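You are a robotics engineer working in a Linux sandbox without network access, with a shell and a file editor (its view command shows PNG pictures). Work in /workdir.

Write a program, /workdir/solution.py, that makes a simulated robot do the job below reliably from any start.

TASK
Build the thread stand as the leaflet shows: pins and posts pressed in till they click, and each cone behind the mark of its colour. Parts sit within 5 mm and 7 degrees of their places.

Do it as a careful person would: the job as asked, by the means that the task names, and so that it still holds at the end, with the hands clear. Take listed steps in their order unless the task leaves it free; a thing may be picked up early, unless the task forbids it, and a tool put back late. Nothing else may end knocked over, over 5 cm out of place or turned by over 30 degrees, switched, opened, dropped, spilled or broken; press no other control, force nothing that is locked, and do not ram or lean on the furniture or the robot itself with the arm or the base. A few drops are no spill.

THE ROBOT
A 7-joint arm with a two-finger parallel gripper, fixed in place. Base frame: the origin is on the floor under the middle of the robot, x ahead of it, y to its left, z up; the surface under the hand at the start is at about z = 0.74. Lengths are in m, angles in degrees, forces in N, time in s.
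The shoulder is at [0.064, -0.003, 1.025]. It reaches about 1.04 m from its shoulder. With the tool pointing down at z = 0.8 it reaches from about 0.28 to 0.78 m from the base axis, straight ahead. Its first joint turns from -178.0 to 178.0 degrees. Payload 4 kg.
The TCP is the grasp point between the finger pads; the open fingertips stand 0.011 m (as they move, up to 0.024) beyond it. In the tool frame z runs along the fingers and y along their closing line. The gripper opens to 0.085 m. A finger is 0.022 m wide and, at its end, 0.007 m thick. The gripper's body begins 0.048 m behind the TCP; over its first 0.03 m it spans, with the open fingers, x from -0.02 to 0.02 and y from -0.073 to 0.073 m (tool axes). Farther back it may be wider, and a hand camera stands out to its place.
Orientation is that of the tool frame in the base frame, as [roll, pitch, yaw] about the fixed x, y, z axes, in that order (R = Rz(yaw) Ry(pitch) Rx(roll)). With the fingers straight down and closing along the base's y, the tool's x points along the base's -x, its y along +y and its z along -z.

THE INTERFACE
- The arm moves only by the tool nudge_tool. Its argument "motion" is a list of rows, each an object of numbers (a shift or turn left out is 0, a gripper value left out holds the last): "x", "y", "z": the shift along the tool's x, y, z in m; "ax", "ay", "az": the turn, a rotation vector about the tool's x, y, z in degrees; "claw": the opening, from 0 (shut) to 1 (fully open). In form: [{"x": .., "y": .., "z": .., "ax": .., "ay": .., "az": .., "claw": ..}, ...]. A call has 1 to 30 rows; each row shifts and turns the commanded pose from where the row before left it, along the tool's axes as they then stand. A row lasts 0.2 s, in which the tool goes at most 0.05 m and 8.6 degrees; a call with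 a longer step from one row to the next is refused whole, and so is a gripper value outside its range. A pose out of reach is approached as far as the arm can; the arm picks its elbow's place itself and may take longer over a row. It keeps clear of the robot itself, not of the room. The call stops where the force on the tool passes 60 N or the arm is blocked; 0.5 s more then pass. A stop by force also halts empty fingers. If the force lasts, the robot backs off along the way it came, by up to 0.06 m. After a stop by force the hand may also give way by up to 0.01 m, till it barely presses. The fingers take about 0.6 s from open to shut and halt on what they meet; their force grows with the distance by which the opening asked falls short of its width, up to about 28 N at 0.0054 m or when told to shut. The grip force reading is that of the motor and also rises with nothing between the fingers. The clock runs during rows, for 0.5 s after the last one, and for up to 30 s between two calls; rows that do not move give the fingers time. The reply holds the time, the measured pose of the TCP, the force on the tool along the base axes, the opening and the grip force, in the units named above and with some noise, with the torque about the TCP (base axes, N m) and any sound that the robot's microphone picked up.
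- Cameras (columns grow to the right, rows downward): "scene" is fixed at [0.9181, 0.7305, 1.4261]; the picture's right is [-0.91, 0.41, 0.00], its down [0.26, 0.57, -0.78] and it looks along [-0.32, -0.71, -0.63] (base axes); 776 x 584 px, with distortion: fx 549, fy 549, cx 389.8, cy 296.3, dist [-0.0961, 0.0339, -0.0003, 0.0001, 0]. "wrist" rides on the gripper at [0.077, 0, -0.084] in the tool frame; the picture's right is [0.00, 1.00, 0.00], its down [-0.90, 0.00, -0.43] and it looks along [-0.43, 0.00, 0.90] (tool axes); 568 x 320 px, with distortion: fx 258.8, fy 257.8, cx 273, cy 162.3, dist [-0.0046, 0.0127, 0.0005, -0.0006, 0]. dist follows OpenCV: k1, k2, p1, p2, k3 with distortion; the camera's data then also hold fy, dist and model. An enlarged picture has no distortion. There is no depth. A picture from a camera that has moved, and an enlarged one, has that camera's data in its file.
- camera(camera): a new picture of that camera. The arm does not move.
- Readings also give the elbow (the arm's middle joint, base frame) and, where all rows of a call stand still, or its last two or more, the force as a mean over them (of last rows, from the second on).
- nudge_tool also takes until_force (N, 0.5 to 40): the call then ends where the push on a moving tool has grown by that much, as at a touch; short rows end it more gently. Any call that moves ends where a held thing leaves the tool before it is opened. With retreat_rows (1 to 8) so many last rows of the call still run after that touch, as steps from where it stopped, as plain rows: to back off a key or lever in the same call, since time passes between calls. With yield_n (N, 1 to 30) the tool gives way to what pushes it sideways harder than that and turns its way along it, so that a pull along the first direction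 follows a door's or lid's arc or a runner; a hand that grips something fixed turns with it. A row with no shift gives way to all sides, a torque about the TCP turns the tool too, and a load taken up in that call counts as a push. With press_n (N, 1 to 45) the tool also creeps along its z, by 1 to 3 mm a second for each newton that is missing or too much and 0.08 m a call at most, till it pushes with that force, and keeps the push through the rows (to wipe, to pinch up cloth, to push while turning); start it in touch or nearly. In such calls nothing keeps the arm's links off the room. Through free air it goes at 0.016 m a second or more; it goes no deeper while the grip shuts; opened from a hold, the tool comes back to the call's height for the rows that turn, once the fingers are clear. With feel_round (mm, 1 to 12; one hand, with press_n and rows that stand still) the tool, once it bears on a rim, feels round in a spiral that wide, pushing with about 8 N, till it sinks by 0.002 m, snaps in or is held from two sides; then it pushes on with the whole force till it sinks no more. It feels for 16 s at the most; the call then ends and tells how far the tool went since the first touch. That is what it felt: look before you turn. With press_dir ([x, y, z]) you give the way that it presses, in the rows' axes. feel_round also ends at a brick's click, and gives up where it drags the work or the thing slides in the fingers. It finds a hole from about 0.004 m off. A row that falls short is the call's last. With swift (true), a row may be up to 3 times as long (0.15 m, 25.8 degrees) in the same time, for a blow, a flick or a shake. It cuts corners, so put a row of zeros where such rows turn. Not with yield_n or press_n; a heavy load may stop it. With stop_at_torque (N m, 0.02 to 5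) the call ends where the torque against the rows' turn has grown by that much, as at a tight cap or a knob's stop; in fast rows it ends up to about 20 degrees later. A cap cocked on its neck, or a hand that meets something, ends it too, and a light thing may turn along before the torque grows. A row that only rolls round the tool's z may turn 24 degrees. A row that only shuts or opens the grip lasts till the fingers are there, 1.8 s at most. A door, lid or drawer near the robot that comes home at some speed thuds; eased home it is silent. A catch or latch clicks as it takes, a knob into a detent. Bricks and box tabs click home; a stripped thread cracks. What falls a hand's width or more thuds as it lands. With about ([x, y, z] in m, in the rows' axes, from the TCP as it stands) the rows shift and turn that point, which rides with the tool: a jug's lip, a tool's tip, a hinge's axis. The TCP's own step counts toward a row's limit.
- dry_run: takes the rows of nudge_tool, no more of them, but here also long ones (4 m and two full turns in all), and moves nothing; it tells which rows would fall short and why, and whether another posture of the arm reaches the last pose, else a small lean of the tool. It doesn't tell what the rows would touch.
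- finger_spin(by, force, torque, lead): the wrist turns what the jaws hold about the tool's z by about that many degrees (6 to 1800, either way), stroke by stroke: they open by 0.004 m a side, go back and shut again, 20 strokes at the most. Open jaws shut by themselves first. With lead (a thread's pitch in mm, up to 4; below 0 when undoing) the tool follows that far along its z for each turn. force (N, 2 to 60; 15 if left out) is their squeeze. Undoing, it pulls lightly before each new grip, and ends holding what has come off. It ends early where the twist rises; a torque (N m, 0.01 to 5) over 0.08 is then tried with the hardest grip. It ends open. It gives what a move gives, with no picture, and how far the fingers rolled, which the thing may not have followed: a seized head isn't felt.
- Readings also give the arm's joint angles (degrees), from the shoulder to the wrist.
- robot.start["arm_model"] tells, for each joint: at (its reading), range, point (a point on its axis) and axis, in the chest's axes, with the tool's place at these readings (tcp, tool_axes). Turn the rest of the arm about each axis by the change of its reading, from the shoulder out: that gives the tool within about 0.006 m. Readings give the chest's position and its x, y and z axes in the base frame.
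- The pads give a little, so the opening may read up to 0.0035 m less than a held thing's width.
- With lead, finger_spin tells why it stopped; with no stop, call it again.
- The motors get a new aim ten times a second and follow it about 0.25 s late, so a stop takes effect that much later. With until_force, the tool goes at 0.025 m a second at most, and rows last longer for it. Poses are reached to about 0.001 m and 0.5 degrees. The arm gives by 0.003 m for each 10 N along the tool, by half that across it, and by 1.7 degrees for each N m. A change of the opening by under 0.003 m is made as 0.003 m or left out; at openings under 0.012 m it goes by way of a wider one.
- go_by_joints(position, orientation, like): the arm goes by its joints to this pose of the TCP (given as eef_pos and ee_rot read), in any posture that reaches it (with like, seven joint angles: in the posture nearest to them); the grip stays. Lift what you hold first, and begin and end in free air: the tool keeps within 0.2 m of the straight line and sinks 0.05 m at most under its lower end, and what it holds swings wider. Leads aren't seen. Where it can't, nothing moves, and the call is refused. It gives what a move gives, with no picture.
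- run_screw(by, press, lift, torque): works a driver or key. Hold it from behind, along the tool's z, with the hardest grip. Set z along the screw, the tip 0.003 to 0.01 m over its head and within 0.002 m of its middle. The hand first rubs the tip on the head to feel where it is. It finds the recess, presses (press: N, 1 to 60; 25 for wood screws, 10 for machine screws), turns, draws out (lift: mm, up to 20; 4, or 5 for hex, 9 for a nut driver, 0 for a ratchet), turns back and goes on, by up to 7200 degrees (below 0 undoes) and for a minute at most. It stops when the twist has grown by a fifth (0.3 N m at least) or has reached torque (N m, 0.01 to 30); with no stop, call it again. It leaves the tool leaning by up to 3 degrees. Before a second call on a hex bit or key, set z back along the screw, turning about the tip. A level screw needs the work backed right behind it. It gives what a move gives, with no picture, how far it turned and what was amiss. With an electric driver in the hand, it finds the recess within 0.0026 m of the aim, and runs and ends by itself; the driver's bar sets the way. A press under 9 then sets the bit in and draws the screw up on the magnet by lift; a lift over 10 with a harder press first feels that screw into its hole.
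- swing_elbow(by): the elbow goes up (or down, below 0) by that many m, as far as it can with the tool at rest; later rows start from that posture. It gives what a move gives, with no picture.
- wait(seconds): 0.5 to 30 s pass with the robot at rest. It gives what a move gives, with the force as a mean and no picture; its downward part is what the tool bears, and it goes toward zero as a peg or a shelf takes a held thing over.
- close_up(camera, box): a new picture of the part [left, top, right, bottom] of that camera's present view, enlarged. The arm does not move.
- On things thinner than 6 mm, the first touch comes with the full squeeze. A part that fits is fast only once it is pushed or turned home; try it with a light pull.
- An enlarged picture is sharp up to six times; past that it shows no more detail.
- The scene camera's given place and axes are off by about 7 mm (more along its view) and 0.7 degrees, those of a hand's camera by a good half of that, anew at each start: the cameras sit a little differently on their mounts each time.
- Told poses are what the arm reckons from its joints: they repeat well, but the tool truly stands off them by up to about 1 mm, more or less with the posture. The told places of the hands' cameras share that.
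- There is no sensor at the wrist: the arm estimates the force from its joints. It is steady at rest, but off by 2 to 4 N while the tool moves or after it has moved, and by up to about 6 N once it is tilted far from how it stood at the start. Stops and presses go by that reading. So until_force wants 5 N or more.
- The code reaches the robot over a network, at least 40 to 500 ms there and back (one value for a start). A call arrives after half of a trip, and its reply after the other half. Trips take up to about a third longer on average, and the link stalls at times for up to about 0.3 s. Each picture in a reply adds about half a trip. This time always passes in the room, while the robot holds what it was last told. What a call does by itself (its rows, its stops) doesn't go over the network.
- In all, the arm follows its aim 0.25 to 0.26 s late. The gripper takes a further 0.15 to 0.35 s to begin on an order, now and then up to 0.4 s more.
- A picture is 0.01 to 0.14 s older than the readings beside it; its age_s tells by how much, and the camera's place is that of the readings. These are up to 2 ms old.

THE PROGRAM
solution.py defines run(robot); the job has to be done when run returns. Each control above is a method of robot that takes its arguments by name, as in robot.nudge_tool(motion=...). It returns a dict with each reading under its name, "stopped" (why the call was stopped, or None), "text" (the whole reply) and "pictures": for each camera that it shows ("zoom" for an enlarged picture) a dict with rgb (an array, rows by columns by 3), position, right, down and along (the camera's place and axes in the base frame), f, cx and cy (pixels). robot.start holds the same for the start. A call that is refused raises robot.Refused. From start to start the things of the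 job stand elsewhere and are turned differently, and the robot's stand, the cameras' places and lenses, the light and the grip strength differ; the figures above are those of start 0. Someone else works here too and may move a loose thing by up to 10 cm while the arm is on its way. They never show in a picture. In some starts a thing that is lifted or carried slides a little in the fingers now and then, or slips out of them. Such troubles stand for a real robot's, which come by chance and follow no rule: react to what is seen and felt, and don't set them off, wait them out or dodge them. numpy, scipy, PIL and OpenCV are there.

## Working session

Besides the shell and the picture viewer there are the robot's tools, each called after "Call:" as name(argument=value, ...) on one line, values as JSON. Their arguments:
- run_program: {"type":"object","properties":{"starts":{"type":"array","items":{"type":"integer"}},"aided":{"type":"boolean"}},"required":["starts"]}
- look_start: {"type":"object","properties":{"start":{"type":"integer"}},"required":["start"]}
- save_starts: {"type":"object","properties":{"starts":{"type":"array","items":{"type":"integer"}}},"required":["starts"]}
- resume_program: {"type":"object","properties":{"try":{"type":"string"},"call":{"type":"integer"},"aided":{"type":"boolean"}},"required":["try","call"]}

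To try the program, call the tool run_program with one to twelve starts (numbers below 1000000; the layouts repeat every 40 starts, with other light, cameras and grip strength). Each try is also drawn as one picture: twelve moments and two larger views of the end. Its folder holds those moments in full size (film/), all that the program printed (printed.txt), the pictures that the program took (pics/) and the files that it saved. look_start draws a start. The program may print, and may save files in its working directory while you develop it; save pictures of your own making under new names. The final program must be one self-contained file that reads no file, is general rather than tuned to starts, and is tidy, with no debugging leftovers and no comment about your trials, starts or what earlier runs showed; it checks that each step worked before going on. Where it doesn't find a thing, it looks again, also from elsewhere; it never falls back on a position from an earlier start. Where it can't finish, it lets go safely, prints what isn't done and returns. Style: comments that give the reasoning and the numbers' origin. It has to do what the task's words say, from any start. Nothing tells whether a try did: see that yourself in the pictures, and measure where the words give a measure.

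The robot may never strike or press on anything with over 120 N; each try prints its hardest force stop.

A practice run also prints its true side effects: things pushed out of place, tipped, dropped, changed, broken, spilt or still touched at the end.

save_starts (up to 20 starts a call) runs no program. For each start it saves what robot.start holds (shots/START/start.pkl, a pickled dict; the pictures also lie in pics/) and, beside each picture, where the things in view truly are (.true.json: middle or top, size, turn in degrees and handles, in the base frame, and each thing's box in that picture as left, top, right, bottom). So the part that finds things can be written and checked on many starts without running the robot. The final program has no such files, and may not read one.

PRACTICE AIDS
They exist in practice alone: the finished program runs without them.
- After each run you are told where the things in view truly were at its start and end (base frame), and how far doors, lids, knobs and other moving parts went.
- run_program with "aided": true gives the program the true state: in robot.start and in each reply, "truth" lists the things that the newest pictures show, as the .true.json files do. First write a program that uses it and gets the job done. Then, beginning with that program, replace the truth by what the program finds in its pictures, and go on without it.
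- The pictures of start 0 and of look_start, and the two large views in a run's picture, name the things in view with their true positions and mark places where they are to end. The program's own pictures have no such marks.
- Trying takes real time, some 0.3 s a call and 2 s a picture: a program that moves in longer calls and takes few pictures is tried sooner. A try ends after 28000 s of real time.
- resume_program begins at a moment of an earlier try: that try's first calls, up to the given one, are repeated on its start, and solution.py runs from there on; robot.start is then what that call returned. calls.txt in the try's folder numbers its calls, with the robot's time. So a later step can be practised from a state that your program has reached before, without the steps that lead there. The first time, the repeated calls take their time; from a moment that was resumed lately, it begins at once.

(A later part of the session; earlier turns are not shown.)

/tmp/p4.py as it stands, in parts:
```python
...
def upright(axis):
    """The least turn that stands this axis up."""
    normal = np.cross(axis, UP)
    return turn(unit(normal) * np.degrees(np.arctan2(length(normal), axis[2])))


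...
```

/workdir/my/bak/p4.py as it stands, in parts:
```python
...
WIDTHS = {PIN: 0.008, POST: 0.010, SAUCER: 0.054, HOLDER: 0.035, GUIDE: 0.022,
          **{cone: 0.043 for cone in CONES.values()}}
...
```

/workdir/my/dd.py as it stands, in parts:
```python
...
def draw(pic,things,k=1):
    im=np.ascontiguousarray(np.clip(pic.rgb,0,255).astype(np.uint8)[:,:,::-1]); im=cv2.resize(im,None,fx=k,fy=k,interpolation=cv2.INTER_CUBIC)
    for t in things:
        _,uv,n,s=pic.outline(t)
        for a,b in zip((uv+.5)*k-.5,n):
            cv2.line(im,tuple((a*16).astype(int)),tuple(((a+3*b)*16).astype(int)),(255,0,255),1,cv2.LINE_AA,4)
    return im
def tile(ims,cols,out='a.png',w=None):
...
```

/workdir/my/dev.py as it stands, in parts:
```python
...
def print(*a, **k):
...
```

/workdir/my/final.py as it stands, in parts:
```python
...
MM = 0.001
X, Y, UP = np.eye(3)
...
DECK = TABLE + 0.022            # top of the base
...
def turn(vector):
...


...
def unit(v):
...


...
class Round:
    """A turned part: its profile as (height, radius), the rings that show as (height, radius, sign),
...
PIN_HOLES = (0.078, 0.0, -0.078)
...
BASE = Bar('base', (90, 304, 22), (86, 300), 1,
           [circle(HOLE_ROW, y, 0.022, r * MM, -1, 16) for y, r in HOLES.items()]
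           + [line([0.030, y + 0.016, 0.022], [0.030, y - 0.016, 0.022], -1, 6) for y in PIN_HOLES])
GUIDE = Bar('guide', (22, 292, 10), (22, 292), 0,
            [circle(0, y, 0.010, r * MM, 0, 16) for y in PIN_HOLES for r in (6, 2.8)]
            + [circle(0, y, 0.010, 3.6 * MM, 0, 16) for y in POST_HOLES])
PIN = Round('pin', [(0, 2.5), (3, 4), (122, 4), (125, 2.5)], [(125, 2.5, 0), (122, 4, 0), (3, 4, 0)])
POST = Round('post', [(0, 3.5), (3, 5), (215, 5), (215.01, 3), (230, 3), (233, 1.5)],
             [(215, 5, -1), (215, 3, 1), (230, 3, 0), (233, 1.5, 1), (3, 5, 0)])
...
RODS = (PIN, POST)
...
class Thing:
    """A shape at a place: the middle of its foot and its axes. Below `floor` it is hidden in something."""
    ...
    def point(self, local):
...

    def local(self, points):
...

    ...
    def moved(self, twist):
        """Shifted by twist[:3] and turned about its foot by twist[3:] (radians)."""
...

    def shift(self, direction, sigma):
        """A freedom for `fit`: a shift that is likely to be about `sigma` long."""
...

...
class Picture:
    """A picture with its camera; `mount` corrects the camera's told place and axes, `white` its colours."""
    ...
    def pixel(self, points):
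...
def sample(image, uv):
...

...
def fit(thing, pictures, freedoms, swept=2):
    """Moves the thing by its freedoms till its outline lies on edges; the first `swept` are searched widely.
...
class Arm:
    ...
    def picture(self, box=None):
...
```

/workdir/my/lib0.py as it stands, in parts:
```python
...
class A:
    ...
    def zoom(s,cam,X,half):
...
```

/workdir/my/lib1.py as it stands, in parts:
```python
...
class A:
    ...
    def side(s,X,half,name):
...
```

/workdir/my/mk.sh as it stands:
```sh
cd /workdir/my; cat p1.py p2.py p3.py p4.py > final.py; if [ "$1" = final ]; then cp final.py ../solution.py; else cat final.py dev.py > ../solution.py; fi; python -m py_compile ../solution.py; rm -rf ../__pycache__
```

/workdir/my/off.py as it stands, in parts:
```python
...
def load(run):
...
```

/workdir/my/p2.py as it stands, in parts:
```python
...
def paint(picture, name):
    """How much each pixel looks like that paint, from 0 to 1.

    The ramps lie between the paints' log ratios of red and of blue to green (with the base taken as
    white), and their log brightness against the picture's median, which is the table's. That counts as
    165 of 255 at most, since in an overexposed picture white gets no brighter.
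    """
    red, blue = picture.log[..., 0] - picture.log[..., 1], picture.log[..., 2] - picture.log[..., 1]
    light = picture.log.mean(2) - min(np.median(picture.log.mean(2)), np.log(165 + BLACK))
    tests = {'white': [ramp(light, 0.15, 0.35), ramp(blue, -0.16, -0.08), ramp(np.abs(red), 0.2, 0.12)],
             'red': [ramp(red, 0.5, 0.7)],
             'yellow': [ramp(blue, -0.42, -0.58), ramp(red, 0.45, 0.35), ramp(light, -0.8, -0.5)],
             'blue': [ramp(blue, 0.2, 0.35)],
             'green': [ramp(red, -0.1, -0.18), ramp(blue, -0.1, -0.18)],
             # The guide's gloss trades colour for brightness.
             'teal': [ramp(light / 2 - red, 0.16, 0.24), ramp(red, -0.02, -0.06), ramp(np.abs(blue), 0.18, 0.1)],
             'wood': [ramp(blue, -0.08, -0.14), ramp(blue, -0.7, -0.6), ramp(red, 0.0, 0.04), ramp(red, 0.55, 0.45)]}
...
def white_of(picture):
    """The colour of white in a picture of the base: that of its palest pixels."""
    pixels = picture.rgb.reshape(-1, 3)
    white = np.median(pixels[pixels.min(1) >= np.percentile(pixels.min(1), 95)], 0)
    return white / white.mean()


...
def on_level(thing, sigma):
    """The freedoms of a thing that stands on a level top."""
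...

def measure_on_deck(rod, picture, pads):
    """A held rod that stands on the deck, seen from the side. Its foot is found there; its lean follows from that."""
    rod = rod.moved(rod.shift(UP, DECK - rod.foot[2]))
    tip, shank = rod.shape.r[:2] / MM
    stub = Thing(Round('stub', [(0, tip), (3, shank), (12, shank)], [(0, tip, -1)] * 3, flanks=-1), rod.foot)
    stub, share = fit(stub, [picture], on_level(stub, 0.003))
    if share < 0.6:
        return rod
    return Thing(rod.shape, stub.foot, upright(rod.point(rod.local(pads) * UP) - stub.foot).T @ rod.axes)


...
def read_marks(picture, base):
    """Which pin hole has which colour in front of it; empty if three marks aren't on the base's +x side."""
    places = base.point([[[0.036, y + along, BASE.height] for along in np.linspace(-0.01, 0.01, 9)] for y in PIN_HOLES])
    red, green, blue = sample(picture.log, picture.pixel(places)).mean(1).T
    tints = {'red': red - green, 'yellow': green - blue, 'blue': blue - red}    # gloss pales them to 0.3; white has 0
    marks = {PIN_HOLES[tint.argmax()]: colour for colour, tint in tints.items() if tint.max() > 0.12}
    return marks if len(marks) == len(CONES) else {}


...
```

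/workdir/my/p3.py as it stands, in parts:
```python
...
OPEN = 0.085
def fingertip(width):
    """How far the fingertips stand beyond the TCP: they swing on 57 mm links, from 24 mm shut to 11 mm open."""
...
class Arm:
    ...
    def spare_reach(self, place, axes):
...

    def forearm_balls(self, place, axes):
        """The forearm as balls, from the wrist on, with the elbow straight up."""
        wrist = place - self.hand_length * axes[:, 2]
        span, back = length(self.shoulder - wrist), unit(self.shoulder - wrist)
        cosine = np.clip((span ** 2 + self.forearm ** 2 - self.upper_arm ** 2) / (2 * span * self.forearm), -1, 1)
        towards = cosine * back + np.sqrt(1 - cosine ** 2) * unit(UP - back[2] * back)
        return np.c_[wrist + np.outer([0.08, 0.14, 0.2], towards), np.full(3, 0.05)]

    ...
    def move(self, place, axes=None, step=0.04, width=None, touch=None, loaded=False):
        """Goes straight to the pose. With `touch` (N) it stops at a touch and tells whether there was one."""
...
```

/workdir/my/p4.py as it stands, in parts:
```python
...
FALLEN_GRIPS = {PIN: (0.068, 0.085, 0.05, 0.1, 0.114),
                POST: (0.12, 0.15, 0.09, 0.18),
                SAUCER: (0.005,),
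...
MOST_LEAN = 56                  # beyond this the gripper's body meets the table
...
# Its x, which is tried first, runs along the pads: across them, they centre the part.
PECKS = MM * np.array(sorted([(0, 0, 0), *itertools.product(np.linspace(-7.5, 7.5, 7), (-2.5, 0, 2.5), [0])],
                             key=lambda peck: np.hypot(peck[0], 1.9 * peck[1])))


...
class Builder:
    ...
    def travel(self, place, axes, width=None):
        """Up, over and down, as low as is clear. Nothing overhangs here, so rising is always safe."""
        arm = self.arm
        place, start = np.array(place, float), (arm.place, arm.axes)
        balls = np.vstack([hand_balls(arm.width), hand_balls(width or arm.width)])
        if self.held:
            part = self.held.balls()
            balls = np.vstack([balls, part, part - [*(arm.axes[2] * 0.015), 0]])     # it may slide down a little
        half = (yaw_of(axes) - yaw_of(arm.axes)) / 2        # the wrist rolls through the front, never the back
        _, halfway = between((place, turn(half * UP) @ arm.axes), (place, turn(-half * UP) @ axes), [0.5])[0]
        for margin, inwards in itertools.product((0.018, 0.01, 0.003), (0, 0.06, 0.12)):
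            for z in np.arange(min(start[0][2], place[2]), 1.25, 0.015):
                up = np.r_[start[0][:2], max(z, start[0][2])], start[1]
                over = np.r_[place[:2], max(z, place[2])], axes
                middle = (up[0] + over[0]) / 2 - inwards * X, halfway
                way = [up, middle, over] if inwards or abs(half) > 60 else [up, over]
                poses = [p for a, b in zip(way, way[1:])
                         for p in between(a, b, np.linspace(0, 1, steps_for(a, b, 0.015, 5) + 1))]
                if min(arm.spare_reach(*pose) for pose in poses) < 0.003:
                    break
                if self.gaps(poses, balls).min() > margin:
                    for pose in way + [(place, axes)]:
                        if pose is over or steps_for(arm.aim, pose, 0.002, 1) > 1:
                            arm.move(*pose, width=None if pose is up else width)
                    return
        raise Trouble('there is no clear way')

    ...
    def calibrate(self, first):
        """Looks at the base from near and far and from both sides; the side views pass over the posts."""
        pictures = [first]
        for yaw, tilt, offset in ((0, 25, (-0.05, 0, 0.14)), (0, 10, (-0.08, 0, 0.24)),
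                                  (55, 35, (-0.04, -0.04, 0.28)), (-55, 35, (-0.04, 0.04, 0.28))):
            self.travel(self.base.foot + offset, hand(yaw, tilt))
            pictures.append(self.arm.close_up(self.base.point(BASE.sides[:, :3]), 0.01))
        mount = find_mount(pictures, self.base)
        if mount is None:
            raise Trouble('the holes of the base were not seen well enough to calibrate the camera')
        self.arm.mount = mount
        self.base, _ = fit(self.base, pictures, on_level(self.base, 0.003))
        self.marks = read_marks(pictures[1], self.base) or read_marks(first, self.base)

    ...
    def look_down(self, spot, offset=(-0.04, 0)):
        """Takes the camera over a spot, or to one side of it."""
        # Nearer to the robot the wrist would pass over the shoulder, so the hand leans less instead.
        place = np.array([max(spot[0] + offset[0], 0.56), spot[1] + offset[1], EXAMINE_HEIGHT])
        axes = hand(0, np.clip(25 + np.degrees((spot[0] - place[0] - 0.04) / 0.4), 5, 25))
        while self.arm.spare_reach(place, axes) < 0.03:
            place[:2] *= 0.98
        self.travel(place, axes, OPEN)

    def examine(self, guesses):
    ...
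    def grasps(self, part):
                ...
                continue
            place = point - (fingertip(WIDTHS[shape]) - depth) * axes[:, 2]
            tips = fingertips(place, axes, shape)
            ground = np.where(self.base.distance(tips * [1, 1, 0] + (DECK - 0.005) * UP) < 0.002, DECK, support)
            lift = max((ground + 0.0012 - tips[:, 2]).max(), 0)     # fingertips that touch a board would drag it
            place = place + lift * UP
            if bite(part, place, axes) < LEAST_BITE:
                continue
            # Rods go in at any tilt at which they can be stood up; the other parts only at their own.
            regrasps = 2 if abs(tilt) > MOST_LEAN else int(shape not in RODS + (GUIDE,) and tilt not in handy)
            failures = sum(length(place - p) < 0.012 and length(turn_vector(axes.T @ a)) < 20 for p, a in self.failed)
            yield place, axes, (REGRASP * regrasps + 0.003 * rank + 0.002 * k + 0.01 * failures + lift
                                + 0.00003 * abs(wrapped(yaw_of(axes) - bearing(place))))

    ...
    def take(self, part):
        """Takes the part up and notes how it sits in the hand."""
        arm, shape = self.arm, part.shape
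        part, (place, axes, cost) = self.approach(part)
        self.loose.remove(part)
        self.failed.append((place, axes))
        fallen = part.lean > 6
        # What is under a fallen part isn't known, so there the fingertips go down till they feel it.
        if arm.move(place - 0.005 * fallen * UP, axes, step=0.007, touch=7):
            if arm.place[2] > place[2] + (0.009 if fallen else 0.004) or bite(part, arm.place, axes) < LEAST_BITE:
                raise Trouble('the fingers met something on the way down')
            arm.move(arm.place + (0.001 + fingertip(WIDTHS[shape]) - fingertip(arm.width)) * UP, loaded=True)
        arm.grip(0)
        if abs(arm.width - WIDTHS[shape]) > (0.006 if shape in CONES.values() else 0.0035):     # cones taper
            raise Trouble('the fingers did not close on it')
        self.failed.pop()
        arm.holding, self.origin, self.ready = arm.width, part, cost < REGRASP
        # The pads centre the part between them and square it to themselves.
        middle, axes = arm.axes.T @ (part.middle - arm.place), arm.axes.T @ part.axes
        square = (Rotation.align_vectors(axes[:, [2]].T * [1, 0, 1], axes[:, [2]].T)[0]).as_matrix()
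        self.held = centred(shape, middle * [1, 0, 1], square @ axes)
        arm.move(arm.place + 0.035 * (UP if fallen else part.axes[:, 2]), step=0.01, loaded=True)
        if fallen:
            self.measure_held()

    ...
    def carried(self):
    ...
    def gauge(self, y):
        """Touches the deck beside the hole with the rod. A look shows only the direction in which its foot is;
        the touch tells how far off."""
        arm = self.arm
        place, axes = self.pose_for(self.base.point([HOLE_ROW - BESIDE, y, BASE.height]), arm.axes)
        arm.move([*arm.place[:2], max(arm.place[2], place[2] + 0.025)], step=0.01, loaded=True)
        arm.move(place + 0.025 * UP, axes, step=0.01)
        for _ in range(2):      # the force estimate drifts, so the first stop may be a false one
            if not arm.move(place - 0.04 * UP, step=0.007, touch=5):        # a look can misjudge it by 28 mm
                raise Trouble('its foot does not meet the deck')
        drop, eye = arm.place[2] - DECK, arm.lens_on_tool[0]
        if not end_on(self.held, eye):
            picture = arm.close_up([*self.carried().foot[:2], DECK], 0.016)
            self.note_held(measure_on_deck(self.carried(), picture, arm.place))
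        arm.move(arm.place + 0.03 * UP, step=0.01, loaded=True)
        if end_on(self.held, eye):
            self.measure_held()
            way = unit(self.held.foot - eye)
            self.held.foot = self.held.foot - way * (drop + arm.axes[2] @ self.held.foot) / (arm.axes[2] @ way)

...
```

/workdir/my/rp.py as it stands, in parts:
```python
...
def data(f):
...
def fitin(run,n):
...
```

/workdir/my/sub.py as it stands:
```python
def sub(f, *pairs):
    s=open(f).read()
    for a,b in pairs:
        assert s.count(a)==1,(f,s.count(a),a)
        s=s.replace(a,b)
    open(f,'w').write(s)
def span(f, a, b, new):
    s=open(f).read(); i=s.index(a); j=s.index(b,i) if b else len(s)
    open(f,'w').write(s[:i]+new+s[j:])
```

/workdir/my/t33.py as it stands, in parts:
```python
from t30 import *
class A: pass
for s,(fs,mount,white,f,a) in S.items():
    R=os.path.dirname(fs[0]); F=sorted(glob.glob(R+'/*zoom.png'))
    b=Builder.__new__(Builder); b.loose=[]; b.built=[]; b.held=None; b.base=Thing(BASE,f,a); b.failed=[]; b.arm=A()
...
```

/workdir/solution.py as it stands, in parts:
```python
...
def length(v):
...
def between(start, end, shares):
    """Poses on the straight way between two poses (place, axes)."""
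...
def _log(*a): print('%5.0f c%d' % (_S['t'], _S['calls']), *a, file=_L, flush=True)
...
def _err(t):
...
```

```bash
cd /workdir/my; cat > ed28.py <<'E'
from sub import sub as _s, span
sub = lambda f,a,b: _s(f,(a,b))
sub('p2.py','''    return white / white.mean()
''','''    if white.min() > 250:       # burnt out, so the grey table has to tell; it has 6 % less red
        white = np.median(unit(pixels), 0) / [0.94, 1, 1]
    return white / white.mean()
''')
sub('p2.py','''def measure_on_deck(rod, picture, pads):
    """A held rod that stands on the deck, seen from the side. Its foot is found there; its lean follows from that."""
    rod = rod.moved(rod.shift(UP, DECK - rod.foot[2]))
    tip, shank = rod.shape.r[:2] / MM
    stub = Thing(Round('stub', [(0, tip), (3, shank), (12, shank)], [(0, tip, -1)] * 3, flanks=-1), rod.foot)
    stub, share = fit(stub, [picture], on_level(stub, 0.003))
    if share < 0.6:
        return rod
    return Thing(rod.shape, stub.foot, upright(rod.point(rod.local(pads) * UP) - stub.foot).T @ rod.axes)
''','''def measure_on_deck(rod, picture):
    """A held rod that touches the deck, moved to where a picture from the side shows its foot."""
    tip, shank = rod.shape.r[:2] / MM
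    stub = Thing(Round('stub', [(0, tip), (3, shank), (12, shank)], [(0, tip, 0)] * 2), [*rod.foot[:2], DECK])
    seen, share = fit(stub, [picture], on_level(stub, 0.0035))
    return Thing(rod.shape, (seen if share > 0.6 else stub).foot, rod.axes)
''')
sub('p4.py','measure_on_deck(self.carried(), picture, arm.place)','measure_on_deck(self.carried(), picture)')
sub('p4.py','POST: (0.12, 0.15, 0.09, 0.18),','POST: (0.115, 0.1, 0.08, 0.15, 0.18),')
sub('p4.py','''            # Rods go in at any tilt at which they can be stood up; the other parts only at their own.
            regrasps = 2 if abs(tilt) > MOST_LEAN else int(shape not in RODS + (GUIDE,) and tilt not in handy)
''','''            # Rods go in at any tilt that stands them up with the foot in view; the other parts only at their own.
            fitting = tilt >= 0 or part.local(point)[2] < 0.12 if shape in RODS + (GUIDE,) else tilt in handy
            regrasps = 2 if abs(tilt) > MOST_LEAN else int(not fitting)
''')
sub('p4.py','''        if arm.move(place - 0.005 * fallen * UP, axes, step=0.007, touch=7):
''','''        # A rod is so thin that they have to stay all but in touch.
        deeper, clear = (0.012, 0.0004) if shape in RODS else (0.005, 0.001)
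        if arm.move(place - deeper * fallen * UP, axes, step=0.007, touch=7):
''')
sub('p4.py','arm.place + (0.001 + fingertip(WIDTHS[shape])','arm.place + (clear + fingertip(WIDTHS[shape])')
sub('p3.py','''    def forearm_balls(''','''    def within_reach(self, place, axes, spare):
        """The place, drawn in towards the robot till the arm has this much reach to spare."""
        place = np.array(place, float)
        while self.spare_reach(place, axes) < spare:
            place[:2] *= 0.995
        return place, axes

    def forearm_balls(''')
sub('p4.py','''        while self.arm.spare_reach(place, axes) < 0.03:
            place[:2] *= 0.98
        self.travel(place, axes, OPEN)
''','''        self.travel(*self.arm.within_reach(place, axes, 0.03), OPEN)
''')
sub('p4.py','''                up = np.r_[start[0][:2], max(z, start[0][2])], start[1]
''','''                up = arm.within_reach([*start[0][:2], max(z, start[0][2])], start[1], 0.004)
''')
E
python ed28.py; sh mk.sh final; python - <<'E'
from rp import *
I=[]
for s,n in ((2,77),(2,78),(2,86),(2,156),(247,411),(247,443)):
    t,p,fr,sw,tr=fitin(f'050_start{s}',n); sh=POST if n in(156,443) else PIN
    import final
    f0=final.fit
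    def ff(*a,**k):
        r=f0(*a,**k); print(n,r[0].foot,round(r[1],2)); I.append(draw(p,[r[0]])[60:260,184:384]); return r
    final.fit=ff; measure_on_deck(Thing(sh,t.foot),p); final.fit=f0
tile(I,6,'b.png')
for r in ('045_start247','045_start237'): print(white_of(Picture(data(f'/workdir/runs/{r}/pics/006_zoom.png'))))
E
```

```text
77 [ 0.6654 -0.0093  0.762 ] 0.85
78 [ 0.6683 -0.0109  0.762 ] 1.0
86 [ 0.6669 -0.0103  0.762 ] 1.0
156 [0.6673 0.1266 0.762 ] 0.88
411 [ 0.6656 -0.0761  0.762 ] 1.0
443 [0.6702 0.1301 0.762 ] 0.88
[1.1174 1.0282 0.8544]
[1.0534 1.0197 0.9269]
```

View /workdir/my/b.png

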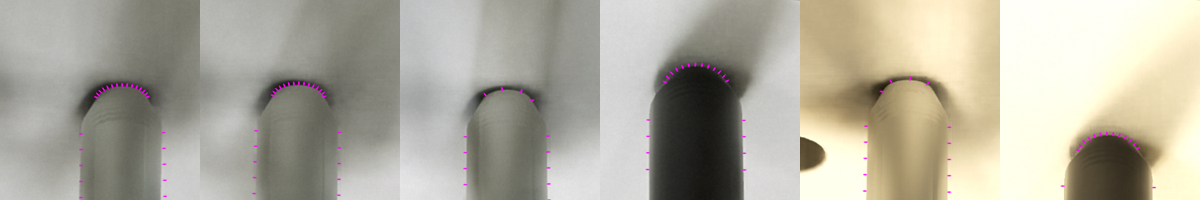

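```bash
cd /workdir/my; cat > ed29.py <<'E'
from sub import sub as _s, span
sub = lambda f,a,b: _s(f,(a,b))
sub('p2.py','''    red, blue = picture.log[..., 0] - picture.log[..., 1], picture.log[..., 2] - picture.log[..., 1]
''','''    red, blue = ((picture.log[..., k] - picture.log[..., 1]) * ~picture.burnt for k in (0, 2))
''')
E
python ed29.py; sh mk.sh final; python - <<'E'
from rp import *
S=pickle.load(open('sv.pkl','rb'))
for s in (247,237):
    v=list(S[s]); v[2]=white_of(Picture(data(f'/workdir/runs/045_start{s}/pics/006_zoom.png'))); S[s]=tuple(v)
pickle.dump(S,open('sv.pkl','wb'))
fs,mount,white,f,a=S[247]; I=[]
for f_ in fs:
    p=Picture(data(f_),mount,white); I+=[draw(p,[])[:,150:420]]+[np.repeat((np.clip(paint(p,c),0,1)*255).astype(np.uint8)[...,None],3,2)[:,150:420] for c in (('teal','wood','copper') if f_==fs[0] else ('white','yellow','copper'))]
tile(I,4,'b.png')
for s,(fs,mount,white,f,a) in S.items():
    F=sorted(glob.glob(os.path.dirname(fs[0])+'/*zoom.png')); b=Thing(BASE,f,a)
    print(s,[len(read_marks(Picture(data(g),mount,white),x)) for g in F[1:3] for x in (b,Thing(BASE,f,a@turn(180*UP)))],end=' ')
E
sed -i 's/^for s,(fs,mount,white,f,a) in S.items():/for s,(fs,mount,white,f,a) in [i for i in S.items() if len(sys.argv)<2 or str(i[0]) in sys.argv]:/; s/^class A: pass/import sys\nclass A: pass/' t33.py; python t33.py 247 237
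```

```text
247 [3, 0, 3, 0] 246 [3, 0, 3, 0] 245 [3, 0, 3, 0] 244 [3, 0, 3, 0] 243 [3, 0, 3, 0] 242 [3, 0, 3, 0] 241 [3, 0, 3, 0] 240 [3, 0, 3, 0] 239 [3, 0, 3, 0] 238 [3, 0, 3, 0] 237 [3, 0, 3, 0] 236 [3, 0, 3, 0] 38 [3, 0, 3, 0] 226 [3, 0, 3, 0] 19 [0, 0, 0, 0] 3 [3, 0, 3, 0] 231 [3, 0, 3, 0] 12 [3, 0, 3, 0] 235 [0, 0, 0, 0] 234 [0, 0, 0, 0] 233 [3, 0, 3, 0] 232 [3, 0, 3, 0] 230 [3, 0, 3, 0] 229 [3, 0, 3, 0] 228 [3, 0, 3, 0] 227 [3, 0, 3, 0] 225 [3, 0, 3, 0] 224 [3, 0, 3, 0] 247 ({'saucer': 3, 'holder': 4, 'socket': 4, 'post': 1, 'red cone': 1, 'yellow cone': 1, 'blue cone': 1, 'pin': 3}, [array([ 0.589, -0.305]), array([0.75 , 0.195]), array([0.661, 0.192]), array([0.571, 0.189])]); 237 ok; 
```

View /workdir/my/b.png

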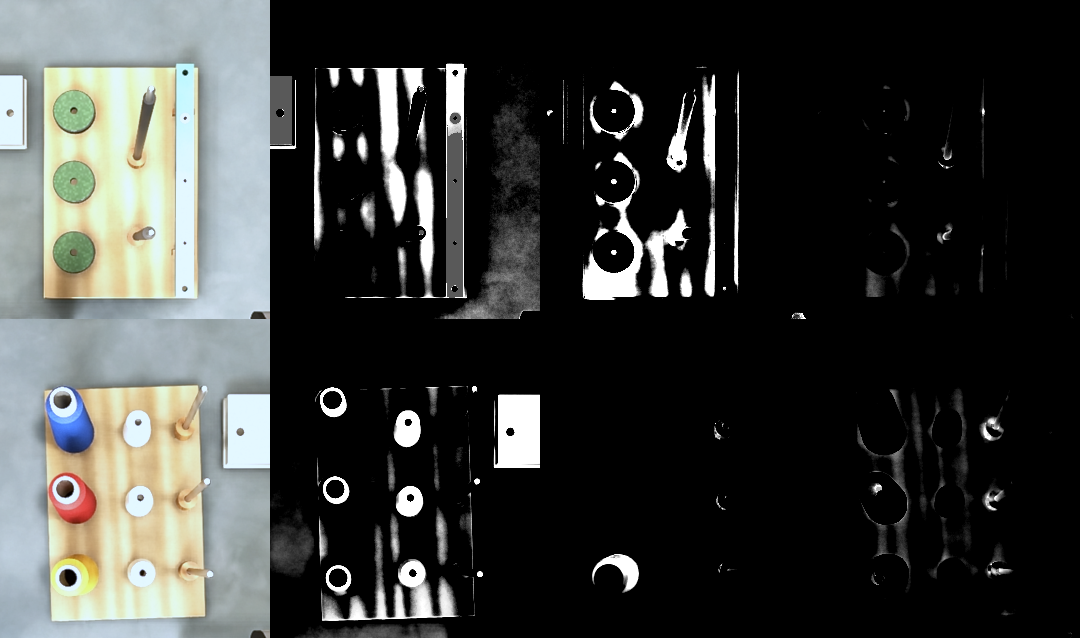

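```bash
cd /workdir/my; cat > ed30.py <<'E'
from sub import sub as _s, span
sub = lambda f,a,b: _s(f,(a,b))
sub('p2.py','''    red, blue = ((picture.log[..., k] - picture.log[..., 1]) * ~picture.burnt for k in (0, 2))
''','''    red, blue = picture.log[..., 0] - picture.log[..., 1], picture.log[..., 2] - picture.log[..., 1]
''')
sub('p2.py','''    if white.min() > 250:       # burnt out, so the grey table has to tell; it has 6 % less red
        white = np.median(unit(pixels), 0) / [0.94, 1, 1]
''','')
E
python ed30.py; sh mk.sh final; python - <<'E'
from rp import *
S=pickle.load(open('sv.pkl','rb'))
for s in (247,237):
    v=list(S[s]); v[2]=np.ones(3); S[s]=tuple(v)
pickle.dump(S,open('sv.pkl','wb'))
I=[]
for s in (19,235,241):
    fs,mount,white,f,a=S[s];F=sorted(glob.glob(os.path.dirname(fs[0])+'/*zoom.png')); b=Thing(BASE,f,a); print(F[:4],f)
    for g in F[1:3]:
        p=Picture(data(g),mount,white); I.append(draw(p,[b]))
        places = b.point([[[0.036, y + along, BASE.height] for along in np.linspace(-0.01, 0.01, 9)] for y in PIN_HOLES])
        r,g_,bl=sample(p.log, p.pixel(places)).mean(1).T; print(r-g_,g_-bl,bl-r)
tile(I[:4],2,'b.png')
E
```

```text
['/workdir/runs/044_start19/pics/006_zoom.png', '/workdir/runs/044_start19/pics/007_zoom.png', '/workdir/runs/044_start19/pics/011_zoom.png', '/workdir/runs/044_start19/pics/013_zoom.png'] [ 0.7631 -0.006   0.74  ]
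[-0.0091  0.0051 -0.0019] [0.0496 0.0689 0.0569] [-0.0406 -0.074  -0.055 ]
[-0.0051  0.0007  0.0066] [0.061  0.067  0.0558] [-0.0559 -0.0677 -0.0624]
['/workdir/runs/040_start235/pics/006_zoom.png', '/workdir/runs/040_start235/pics/007_zoom.png', '/workdir/runs/040_start235/pics/011_zoom.png', '/workdir/runs/040_start235/pics/013_zoom.png'] [ 0.7402 -0.0089  0.74  ]
[-0.0157  0.0253  0.0584] [-0.0282  0.0855  0.0271] [ 0.0439 -0.1108 -0.0855]
[0.0083 0.0033 0.002 ] [0.0215 0.023  0.0124] [-0.0299 -0.0264 -0.0144]
['/workdir/runs/045_start241/pics/006_zoom.png', '/workdir/runs/045_start241/pics/007_zoom.png', '/workdir/runs/045_start241/pics/011_zoom.png', '/workdir/runs/045_start241/pics/013_zoom.png'] [ 0.7511 -0.0079  0.74  ]
[-0.3123  0.0713  0.7181] [-0.4854  0.5393 -0.0172] [ 0.7976 -0.6105 -0.7009]
[-0.3184  0.0832  0.6586] [-0.5478  0.4935 -0.0301] [ 0.8661 -0.5767 -0.6284]
```

View /workdir/my/b.png

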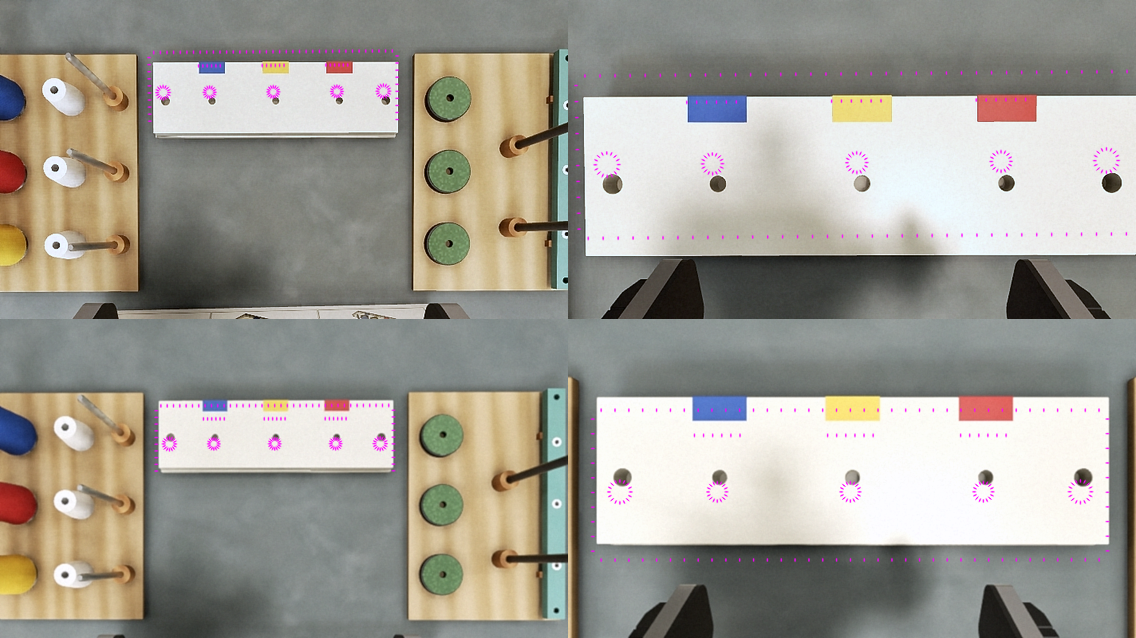

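```bash
cd /workdir/my; cat > ed31.py <<'E'
from sub import sub as _s, span
sub = lambda f,a,b: _s(f,(a,b))
sub('p2.py','''    # gloss pales them to 0.3; white has 0''','''    # 0.5 or more; white has 0.1 at most''')
sub('p2.py','tint.max() > 0.12','tint.max() > 0.2')
sub('p4.py','fit(self.base, pictures, on_level(self.base, 0.003))','fit(self.base, pictures, on_level(self.base, 0.006))')
sub('p4.py','''PECKS = MM * np.array(sorted([(0, 0, 0), *itertools.product(np.linspace(-7.5, 7.5, 7), (-2.5, 0, 2.5), [0])],
                             key=lambda peck: np.hypot(peck[0], 1.9 * peck[1])))
''','''PECKS = 0.0025 * np.array(sorted([(0, 0, 0)] + [(x, y, 0) for x in range(-5, 6) for y in (-1, 0, 1) if abs(x * y) < 3],
                                 key=lambda peck: np.hypot(peck[0], 2.5 * peck[1])))
''')
sub('p4.py','''                if min(arm.spare_reach(*pose) for pose in poses) < 0.003:
''','''                if length((up[0] - start[0])[:2]) > 0.003:      # at the end of its reach, it can't rise straight
                    poses += between(start, up, [0.5, 0.75])
                if min(arm.spare_reach(*pose) for pose in poses) < 0.003:
''')
E
python ed31.py; sh mk.sh final; python t33.py 247 237; python - <<'E'
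from rp import *
S=pickle.load(open('sv.pkl','rb'))
for s,(fs,mount,white,f,a) in S.items():
    F=sorted(glob.glob(os.path.dirname(fs[0])+'/*zoom.png')); b=Thing(BASE,f,a); P=[Picture(data(g),mount,white) for g in F[1:6]]
    b,q=fit(b,P,on_level(b,0.006)); places = b.point([[[0.036, y + along, BASE.height] for along in np.linspace(-0.01, 0.01, 9)] for y in PIN_HOLES])
    r,g_,bl=sample(P[1].log, P[1].pixel(places)).mean(1).T
    print(s,'%.2f %.2f'%(q,min((r-g_).max(),(g_-bl).max(),(bl-r).max())),''.join(str(len(read_marks(p,x))) for p in P[:2] for x in (b,Thing(BASE,b.foot,b.axes@turn(180*UP)))),end=' | ')
E
cat xp2.py > xp10.py; cat >> xp10.py <<'E'
_mod = measure_on_deck
def measure_on_deck(rod, picture):
    r = _mod(rod, picture); _log('   deck: before', _err(rod), 'after', _err(r)); return r
_pi0 = Builder.press_in
def _press(b, y):
    r = _pi0(b, y)
    if not r: _log('   MISS')
    return r
Builder.press_in = _press
E
sh mk.sh; cat xp10.py >> ../solution.py; python smoke.py
```

```text
247 ok; 237 ok; 247 0.73 0.62 3030 | 246 0.70 0.55 3030 | 245 0.77 0.55 3030 | 244 0.81 0.52 3030 | 243 0.71 0.55 3030 | 242 0.76 0.66 3030 | 241 0.82 0.49 3030 | 240 0.83 0.54 3030 | 239 0.82 0.79 3030 | 238 0.76 0.71 3030 | 237 0.64 0.55 3030 | 236 0.83 0.75 3030 | 38 0.85 0.56 3030 | 226 0.84 0.66 3030 | 19 0.83 0.53 3030 | 3 0.83 0.67 3030 | 231 0.76 0.64 3030 | 12 0.77 0.49 3030 | 235 0.71 0.56 3030 | 234 0.76 0.51 3030 | 233 0.78 0.81 3030 | 232 0.76 0.53 3030 | 230 0.82 0.59 3030 | 229 0.61 0.82 3030 | 228 0.81 0.61 3030 | 227 0.63 0.58 3030 | 225 0.61 0.79 3030 | 224 0.75 0.57 3030 | Stopped, because the base was not found. Not in place: everything.
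```

Call:
run_program(starts=[3,5,9,14], aided=true)

```text
start 3: the program ran to its end; ended at 472 s after 307 calls; force stops 0; side effects: none; picture: runs/051_start3/film.png
truly, at the start (base frame, m): thread stand base middle [0.75, -0.01, 0.751], turned 90.0 degrees; felted saucer middle [0.75, -0.225, 0.753], turned 90.0 degrees; cone holder middle [0.75, 0.247, 0.768], turned 90.0 degrees; red overlocker cone middle [0.66, 0.327, 0.803], turned 90.0 degrees; felted saucer middle [0.66, -0.225, 0.753], turned 90.0 degrees; cone holder middle [0.66, 0.247, 0.768], turned 90.0 degrees; yellow overlocker cone middle [0.57, 0.327, 0.803], turned 90.0 degrees; felted saucer middle [0.57, -0.225, 0.753], turned 90.0 degrees; cone holder middle [0.57, 0.247, 0.768], turned 90.0 degrees; blue overlocker cone middle [0.75, 0.327, 0.803], turned 90.0 degrees; thread guide middle [0.66, -0.365, 0.761], turned 180.0 degrees; spool pin middle [0.75, 0.187, 0.81], turned 90.0 degrees; spool pin middle [0.66, 0.187, 0.81], turned 90.0 degrees; spool pin middle [0.57, 0.187, 0.81], turned 90.0 degrees; tall post middle [0.69, -0.305, 0.864], turned 90.0 degrees; tall post middle [0.59, -0.305, 0.864], turned 90.0 degrees
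truly, at the end (base frame, m): thread stand base middle [0.688, -0.01, 0.751], turned 90.0 degrees; felted saucer middle [0.75, -0.225, 0.753], turned 90.0 degrees; cone holder middle [0.75, 0.247, 0.768], turned 90.0 degrees; red overlocker cone middle [0.66, 0.327, 0.803], turned 90.0 degrees; felted saucer middle [0.66, -0.225, 0.753], turned 90.0 degrees; cone holder middle [0.66, 0.247, 0.768], turned 90.0 degrees; yellow overlocker cone middle [0.57, 0.327, 0.803], turned 90.0 degrees; felted saucer middle [0.57, -0.225, 0.753], turned 90.0 degrees; cone holder middle [0.57, 0.247, 0.768], turned 90.0 degrees; blue overlocker cone middle [0.75, 0.327, 0.803], turned 90.0 degrees; thread guide middle [0.66, -0.365, 0.761], turned 180.0 degrees; spool pin middle [0.685, -0.01, 0.811], turned -74.0 degrees; spool pin middle [0.684, 0.068, 0.811], turned 75.0 degrees; spool pin middle [0.684, -0.088, 0.811], turned 75.0 degrees; tall post middle [0.684, -0.145, 0.865], turned 120.0 degrees; tall post middle [0.685, 0.125, 0.865], turned -5.0 degrees
The thread stand is built.

start 5: the program ran to its end; ended at 643 s after 355 calls; force stops 0; side effects: none; picture: runs/051_start5/film.png
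truly, at the start (base frame, m): thread stand base middle [0.75, -0.01, 0.751], turned 90.0 degrees; felted saucer middle [0.75, -0.225, 0.753], turned 90.0 degrees; cone holder middle [0.75, 0.247, 0.768], turned 90.0 degrees; red overlocker cone middle [0.66, 0.327, 0.803], turned 90.0 degrees; felted saucer middle [0.66, -0.225, 0.753], turned 90.0 degrees; cone holder middle [0.66, 0.247, 0.768], turned 90.0 degrees; yellow overlocker cone middle [0.57, 0.327, 0.803], turned 90.0 degrees; felted saucer middle [0.57, -0.225, 0.753], turned 90.0 degrees; cone holder middle [0.57, 0.247, 0.768], turned 90.0 degrees; blue overlocker cone middle [0.75, 0.327, 0.803], turned 90.0 degrees; thread guide middle [0.66, -0.365, 0.761], turned 180.0 degrees; spool pin middle [0.75, 0.187, 0.81], turned 90.0 degrees; spool pin middle [0.66, 0.187, 0.81], turned 90.0 degrees; spool pin middle [0.57, 0.187, 0.81], turned 90.0 degrees; tall post middle [0.69, -0.305, 0.864], turned 90.0 degrees; tall post middle [0.59, -0.305, 0.864], turned 90.0 degrees
truly, at the end (base frame, m): thread stand base middle [0.689, -0.01, 0.751], turned 90.0 degrees; felted saucer middle [0.75, -0.225, 0.753], turned 90.0 degrees; cone holder middle [0.75, 0.247, 0.768], turned 90.0 degrees; red overlocker cone middle [0.66, 0.327, 0.803], turned 90.0 degrees; felted saucer middle [0.66, -0.225, 0.753], turned 90.0 degrees; cone holder middle [0.66, 0.247, 0.768], turned 90.0 degrees; yellow overlocker cone middle [0.57, 0.327, 0.803], turned 90.0 degrees; felted saucer middle [0.568, -0.225, 0.753], turned 90.0 degrees; cone holder middle [0.57, 0.247, 0.768], turned 90.0 degrees; blue overlocker cone middle [0.75, 0.327, 0.803], turned 90.0 degrees; thread guide middle [0.66, -0.365, 0.761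], turned 180.0 degrees; spool pin middle [0.685, 0.068, 0.812], turned 75.0 degrees; spool pin middle [0.685, -0.088, 0.811], turned -175.0 degrees; spool pin middle [0.685, -0.01, 0.811], turned 75.0 degrees; tall post middle [0.685, -0.145, 0.865], turned 120.0 degrees; tall post middle [0.685, 0.125, 0.865], turned 125.0 degrees
The thread stand is built.

start 9: the program ran to its end; ended at 603 s after 376 calls; force stops 0; side effects: ts pin0 on the floor; picture: runs/051_start9/film.png
truly, at the start (base frame, m): thread stand base middle [0.75, -0.01, 0.751], turned 90.0 degrees; felted saucer middle [0.75, -0.225, 0.753], turned 90.0 degrees; cone holder middle [0.75, 0.247, 0.768], turned 90.0 degrees; red overlocker cone middle [0.66, 0.327, 0.803], turned 90.0 degrees; felted saucer middle [0.66, -0.225, 0.753], turned 90.0 degrees; cone holder middle [0.66, 0.247, 0.768], turned 90.0 degrees; yellow overlocker cone middle [0.57, 0.327, 0.803], turned 90.0 degrees; felted saucer middle [0.57, -0.225, 0.753], turned 90.0 degrees; cone holder middle [0.57, 0.247, 0.768], turned 90.0 degrees; blue overlocker cone middle [0.75, 0.327, 0.803], turned 90.0 degrees; thread guide middle [0.66, -0.365, 0.761], turned 180.0 degrees; spool pin middle [0.75, 0.187, 0.81], turned 90.0 degrees; spool pin middle [0.66, 0.187, 0.81], turned 90.0 degrees; spool pin middle [0.57, 0.187, 0.81], turned 90.0 degrees; tall post middle [0.69, -0.305, 0.864], turned 90.0 degrees; tall post middle [0.59, -0.305, 0.864], turned 90.0 degrees
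truly, at the end (base frame, m): thread stand base middle [0.685, -0.01, 0.751], turned 90.0 degrees; felted saucer middle [0.75, -0.225, 0.753], turned 90.0 degrees; cone holder middle [0.75, 0.247, 0.768], turned 90.0 degrees; red overlocker cone middle [0.66, 0.327, 0.803], turned 90.0 degrees; felted saucer middle [0.66, -0.225, 0.753], turned 90.0 degrees; cone holder middle [0.66, 0.247, 0.768], turned 90.0 degrees; yellow overlocker cone middle [0.57, 0.327, 0.803], turned 90.0 degrees; felted saucer middle [0.57, -0.225, 0.753], turned 90.0 degrees; cone holder middle [0.57, 0.247, 0.768], turned 90.0 degrees; blue overlocker cone middle [0.75, 0.327, 0.803], turned 90.0 degrees; thread guide middle [0.66, -0.365, 0.761], turned -180.0 degrees; spool pin middle [0.682, 0.068, 0.811], turned 75.0 degrees; spool pin middle [0.681, -0.01, 0.811], turned 75.0 degrees; tall post middle [0.68, -0.145, 0.865], turned 120.0 degrees; tall post middle [0.682, 0.125, 0.865], turned -65.0 degrees; thread stand leaflet middle [0.39, -0.002, 0.873], turned 90.0 degrees
The thread stand is built.

start 14: the program ran to its end; ended at 599 s after 340 calls; force stops 0; side effects: none; picture: runs/051_start14/film.png
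truly, at the start (base frame, m): thread stand base middle [0.75, -0.01, 0.751], turned 90.0 degrees; felted saucer middle [0.75, -0.225, 0.753], turned 90.0 degrees; cone holder middle [0.756, 0.254, 0.768], turned 90.0 degrees; red overlocker cone middle [0.666, 0.334, 0.803], turned 90.0 degrees; felted saucer middle [0.66, -0.225, 0.753], turned 90.0 degrees; cone holder middle [0.666, 0.254, 0.768], turned 90.0 degrees; yellow overlocker cone middle [0.576, 0.334, 0.803], turned 90.0 degrees; felted saucer middle [0.57, -0.225, 0.753], turned 90.0 degrees; cone holder middle [0.576, 0.254, 0.768], turned 90.0 degrees; blue overlocker cone middle [0.756, 0.334, 0.803], turned 90.0 degrees; thread guide middle [0.66, -0.365, 0.761], turned 180.0 degrees; spool pin middle [0.756, 0.194, 0.81], turned 90.0 degrees; spool pin middle [0.666, 0.194, 0.81], turned 90.0 degrees; spool pin middle [0.576, 0.194, 0.81], turned 90.0 degrees; tall post middle [0.69, -0.305, 0.864], turned 90.0 degrees; tall post middle [0.59, -0.305, 0.864], turned 90.0 degrees
truly, at the end (base frame, m): thread stand base middle [0.689, -0.01, 0.751], turned 90.0 degrees; felted saucer middle [0.75, -0.225, 0.753], turned 90.0 degrees; cone holder middle [0.756, 0.254, 0.768], turned 90.0 degrees; red overlocker cone middle [0.666, 0.334, 0.803], turned 90.0 degrees; felted saucer middle [0.687, -0.239, 0.753], turned 90.0 degrees; cone holder middle [0.666, 0.254, 0.768], turned 90.0 degrees; yellow overlocker cone middle [0.576, 0.334, 0.803], turned 90.0 degrees; felted saucer middle [0.57, -0.225, 0.753], turned 90.0 degrees; cone holder middle [0.576, 0.254, 0.768], turned 90.0 degrees; blue overlocker cone middle [0.756, 0.334, 0.803], turned 90.0 degrees; thread guide middle [0.66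, -0.365, 0.761], turned 180.0 degrees; spool pin middle [0.686, 0.068, 0.812], turned 75.0 degrees; spool pin middle [0.686, -0.088, 0.811], turned 124.0 degrees; spool pin middle [0.685, -0.01, 0.811], turned 75.0 degrees; tall post middle [0.685, -0.145, 0.865], turned 120.0 degrees; tall post middle [0.686, 0.125, 0.865], turned 85.0 degrees
The thread stand is built.
```

```bash
cd /workdir; for d in runs/051_*; do echo == $d; grep -E "deck:|MISS|!!|XX|install|Error|look_for.*\[|take.*t0 (-|[5-9][0-9]|1[0-9][0-9])" $d/log.txt | sed 's/\[[-0-9., ]*,[-0-9., ]*\]//; s/cpu.*//' | cut -c1-130 | uniq -f2; done
```

```text
== runs/051_start14
  133 c74 install pin 0.078  
  156 c86 !! insert it slipped out of the fingers [ 0.6667 -0.0111  0.9367] 
  256 c143 look_for pin [ 0.4827 -0.0006  0.744 ] 
  303 c173 install pin 0.0  
  319 c183 look_for pin [ 0.6887 -0.0769  0.766 ] 
  337 c193 take False yaw -72 t0 90 w 0.0080  
  378 c213 take True yaw 90 t0 -53 w 0.0077  
  403 c225    deck: before err [-1.7 -1.1 -1.1] tilt 2 after err [-4.7 -3.3 -0.5] tilt 2
  435 c244 install pin -0.078  
  455 c256 !! insert it slipped out of the fingers [ 0.5959 -0.2708  1.0188] 
  473 c267 look_for post [ 0.6246 -0.1727  0.7521] 
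  496 c280 take True yaw -93 t0 -45 w 0.0096  
  521 c292    deck: before err [ 1.  -0.3 -2.4] tilt 1 after err [-0.1  2.1 -0.5] tilt 1
  552 c310 install post 0.135  
  595 c339 install post -0.135  
== runs/051_start3
  119 c73 install pin 0.078  
  136 c83 !! insert it slipped out of the fingers [0.6763 0.0144 1.0017] 
  180 c113 look_for pin [ 0.6643 -0.0158  0.766 ] 
  199 c123 take True yaw 68 t0 -45 w 0.0076  
  217 c134    deck: before err [-0.1 -0.8 -2.1] tilt 1 after err [-1.4 -2.9 -0.5] tilt 1
  244 c151 install pin 0.0  
  283 c182 install pin -0.078  
  305 c195 !! insert it slipped out of the fingers [0.6652 0.1239 0.9996] 
  326 c213 look_for post [0.7914 0.0888 0.7582] 
  345 c227 take False yaw -19 t0 110 w 0.0096  
  386 c248 take True yaw 90 t0 -45 w 0.0096  
  402 c259    deck: before err [ 1.1 -0.3 -2.2] tilt 0 after err [ 0.7  0.8 -0.5] tilt 0
  428 c275 install post 0.135  
  469 c306 install post -0.135  
== runs/051_start5
  137 c74 install pin 0.078  
  160 c86 !! insert it slipped out of the fingers [ 0.6663 -0.0093  0.9363] 
  321 c177 install pin 0.0  
  341 c191 look_for pin [ 0.6995 -0.0711  0.766 ] 
  360 c201 take False yaw -63 t0 90 w 0.0075  
  403 c221 take True yaw 89 t0 -53 w 0.0075  
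  428 c233    deck: before err [-1.   1.9 -0.7] tilt 1 after err [ 1.2  0.4 -0.5] tilt 1
  462 c252 install pin -0.078  
  484 c264 !! insert it slipped out of the fingers [ 0.595  -0.2679  1.0174] 
  501 c277 look_for post [ 0.6269 -0.1689  0.7522] 
  522 c287 take True yaw -97 t0 -53 w 0.0096  
  548 c299    deck: before err [-0.7  0.2 -1.9] tilt 1 after err [-1.   1.  -0.5] tilt 1
  562 c309    MISS
  594 c326 install post 0.135  
  639 c354 install post -0.135  
== runs/051_start9
  120 c75 install pin 0.078  
  136 c85 !! insert it slipped out of the fingers [0.7287 0.1362 1.0029] 
  206 c127 look_for pin [ 0.6023 -0.6494  0.752 ] 
  219 c134 !! take the fingers did not close on it [ 0.5948 -0.6434  0.7622] 
  329 c204 install pin 0.0  
  454 c283 install pin -0.078  
  454 c283 XX skipped pin
  470 c293 !! insert it slipped out of the fingers [ 0.6048 -0.215   1.016 ] 
  493 c306 look_for post [ 0.6147 -0.1382  0.7508] 
  515 c319 take True yaw -98 t0 -45 w 0.0095  
  537 c331    deck: before err [-0.4  1.1 -1.2] tilt 0 after err [-0.5  0.8 -0.5] tilt 0
  562 c346 install post 0.135  
  600 c375 install post -0.135  
```

```bash
cd /workdir/my; sh mk.sh final; wc /workdir/solution.py; awk 'length>120' /workdir/solution.py | head; python -m pyflakes /workdir/solution.py; python smoke.py 2>&1 | tail -5; mkdir -p bak10; cp p1.py p2.py p3.py p4.py bak10/; cp /workdir/solution.py bak10/final.py
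```

```text
 1774 12350 94934 /workdir/solution.py
Stopped, because the base was not found. Not in place: everything.
python3.13: No module named pyflakes
```

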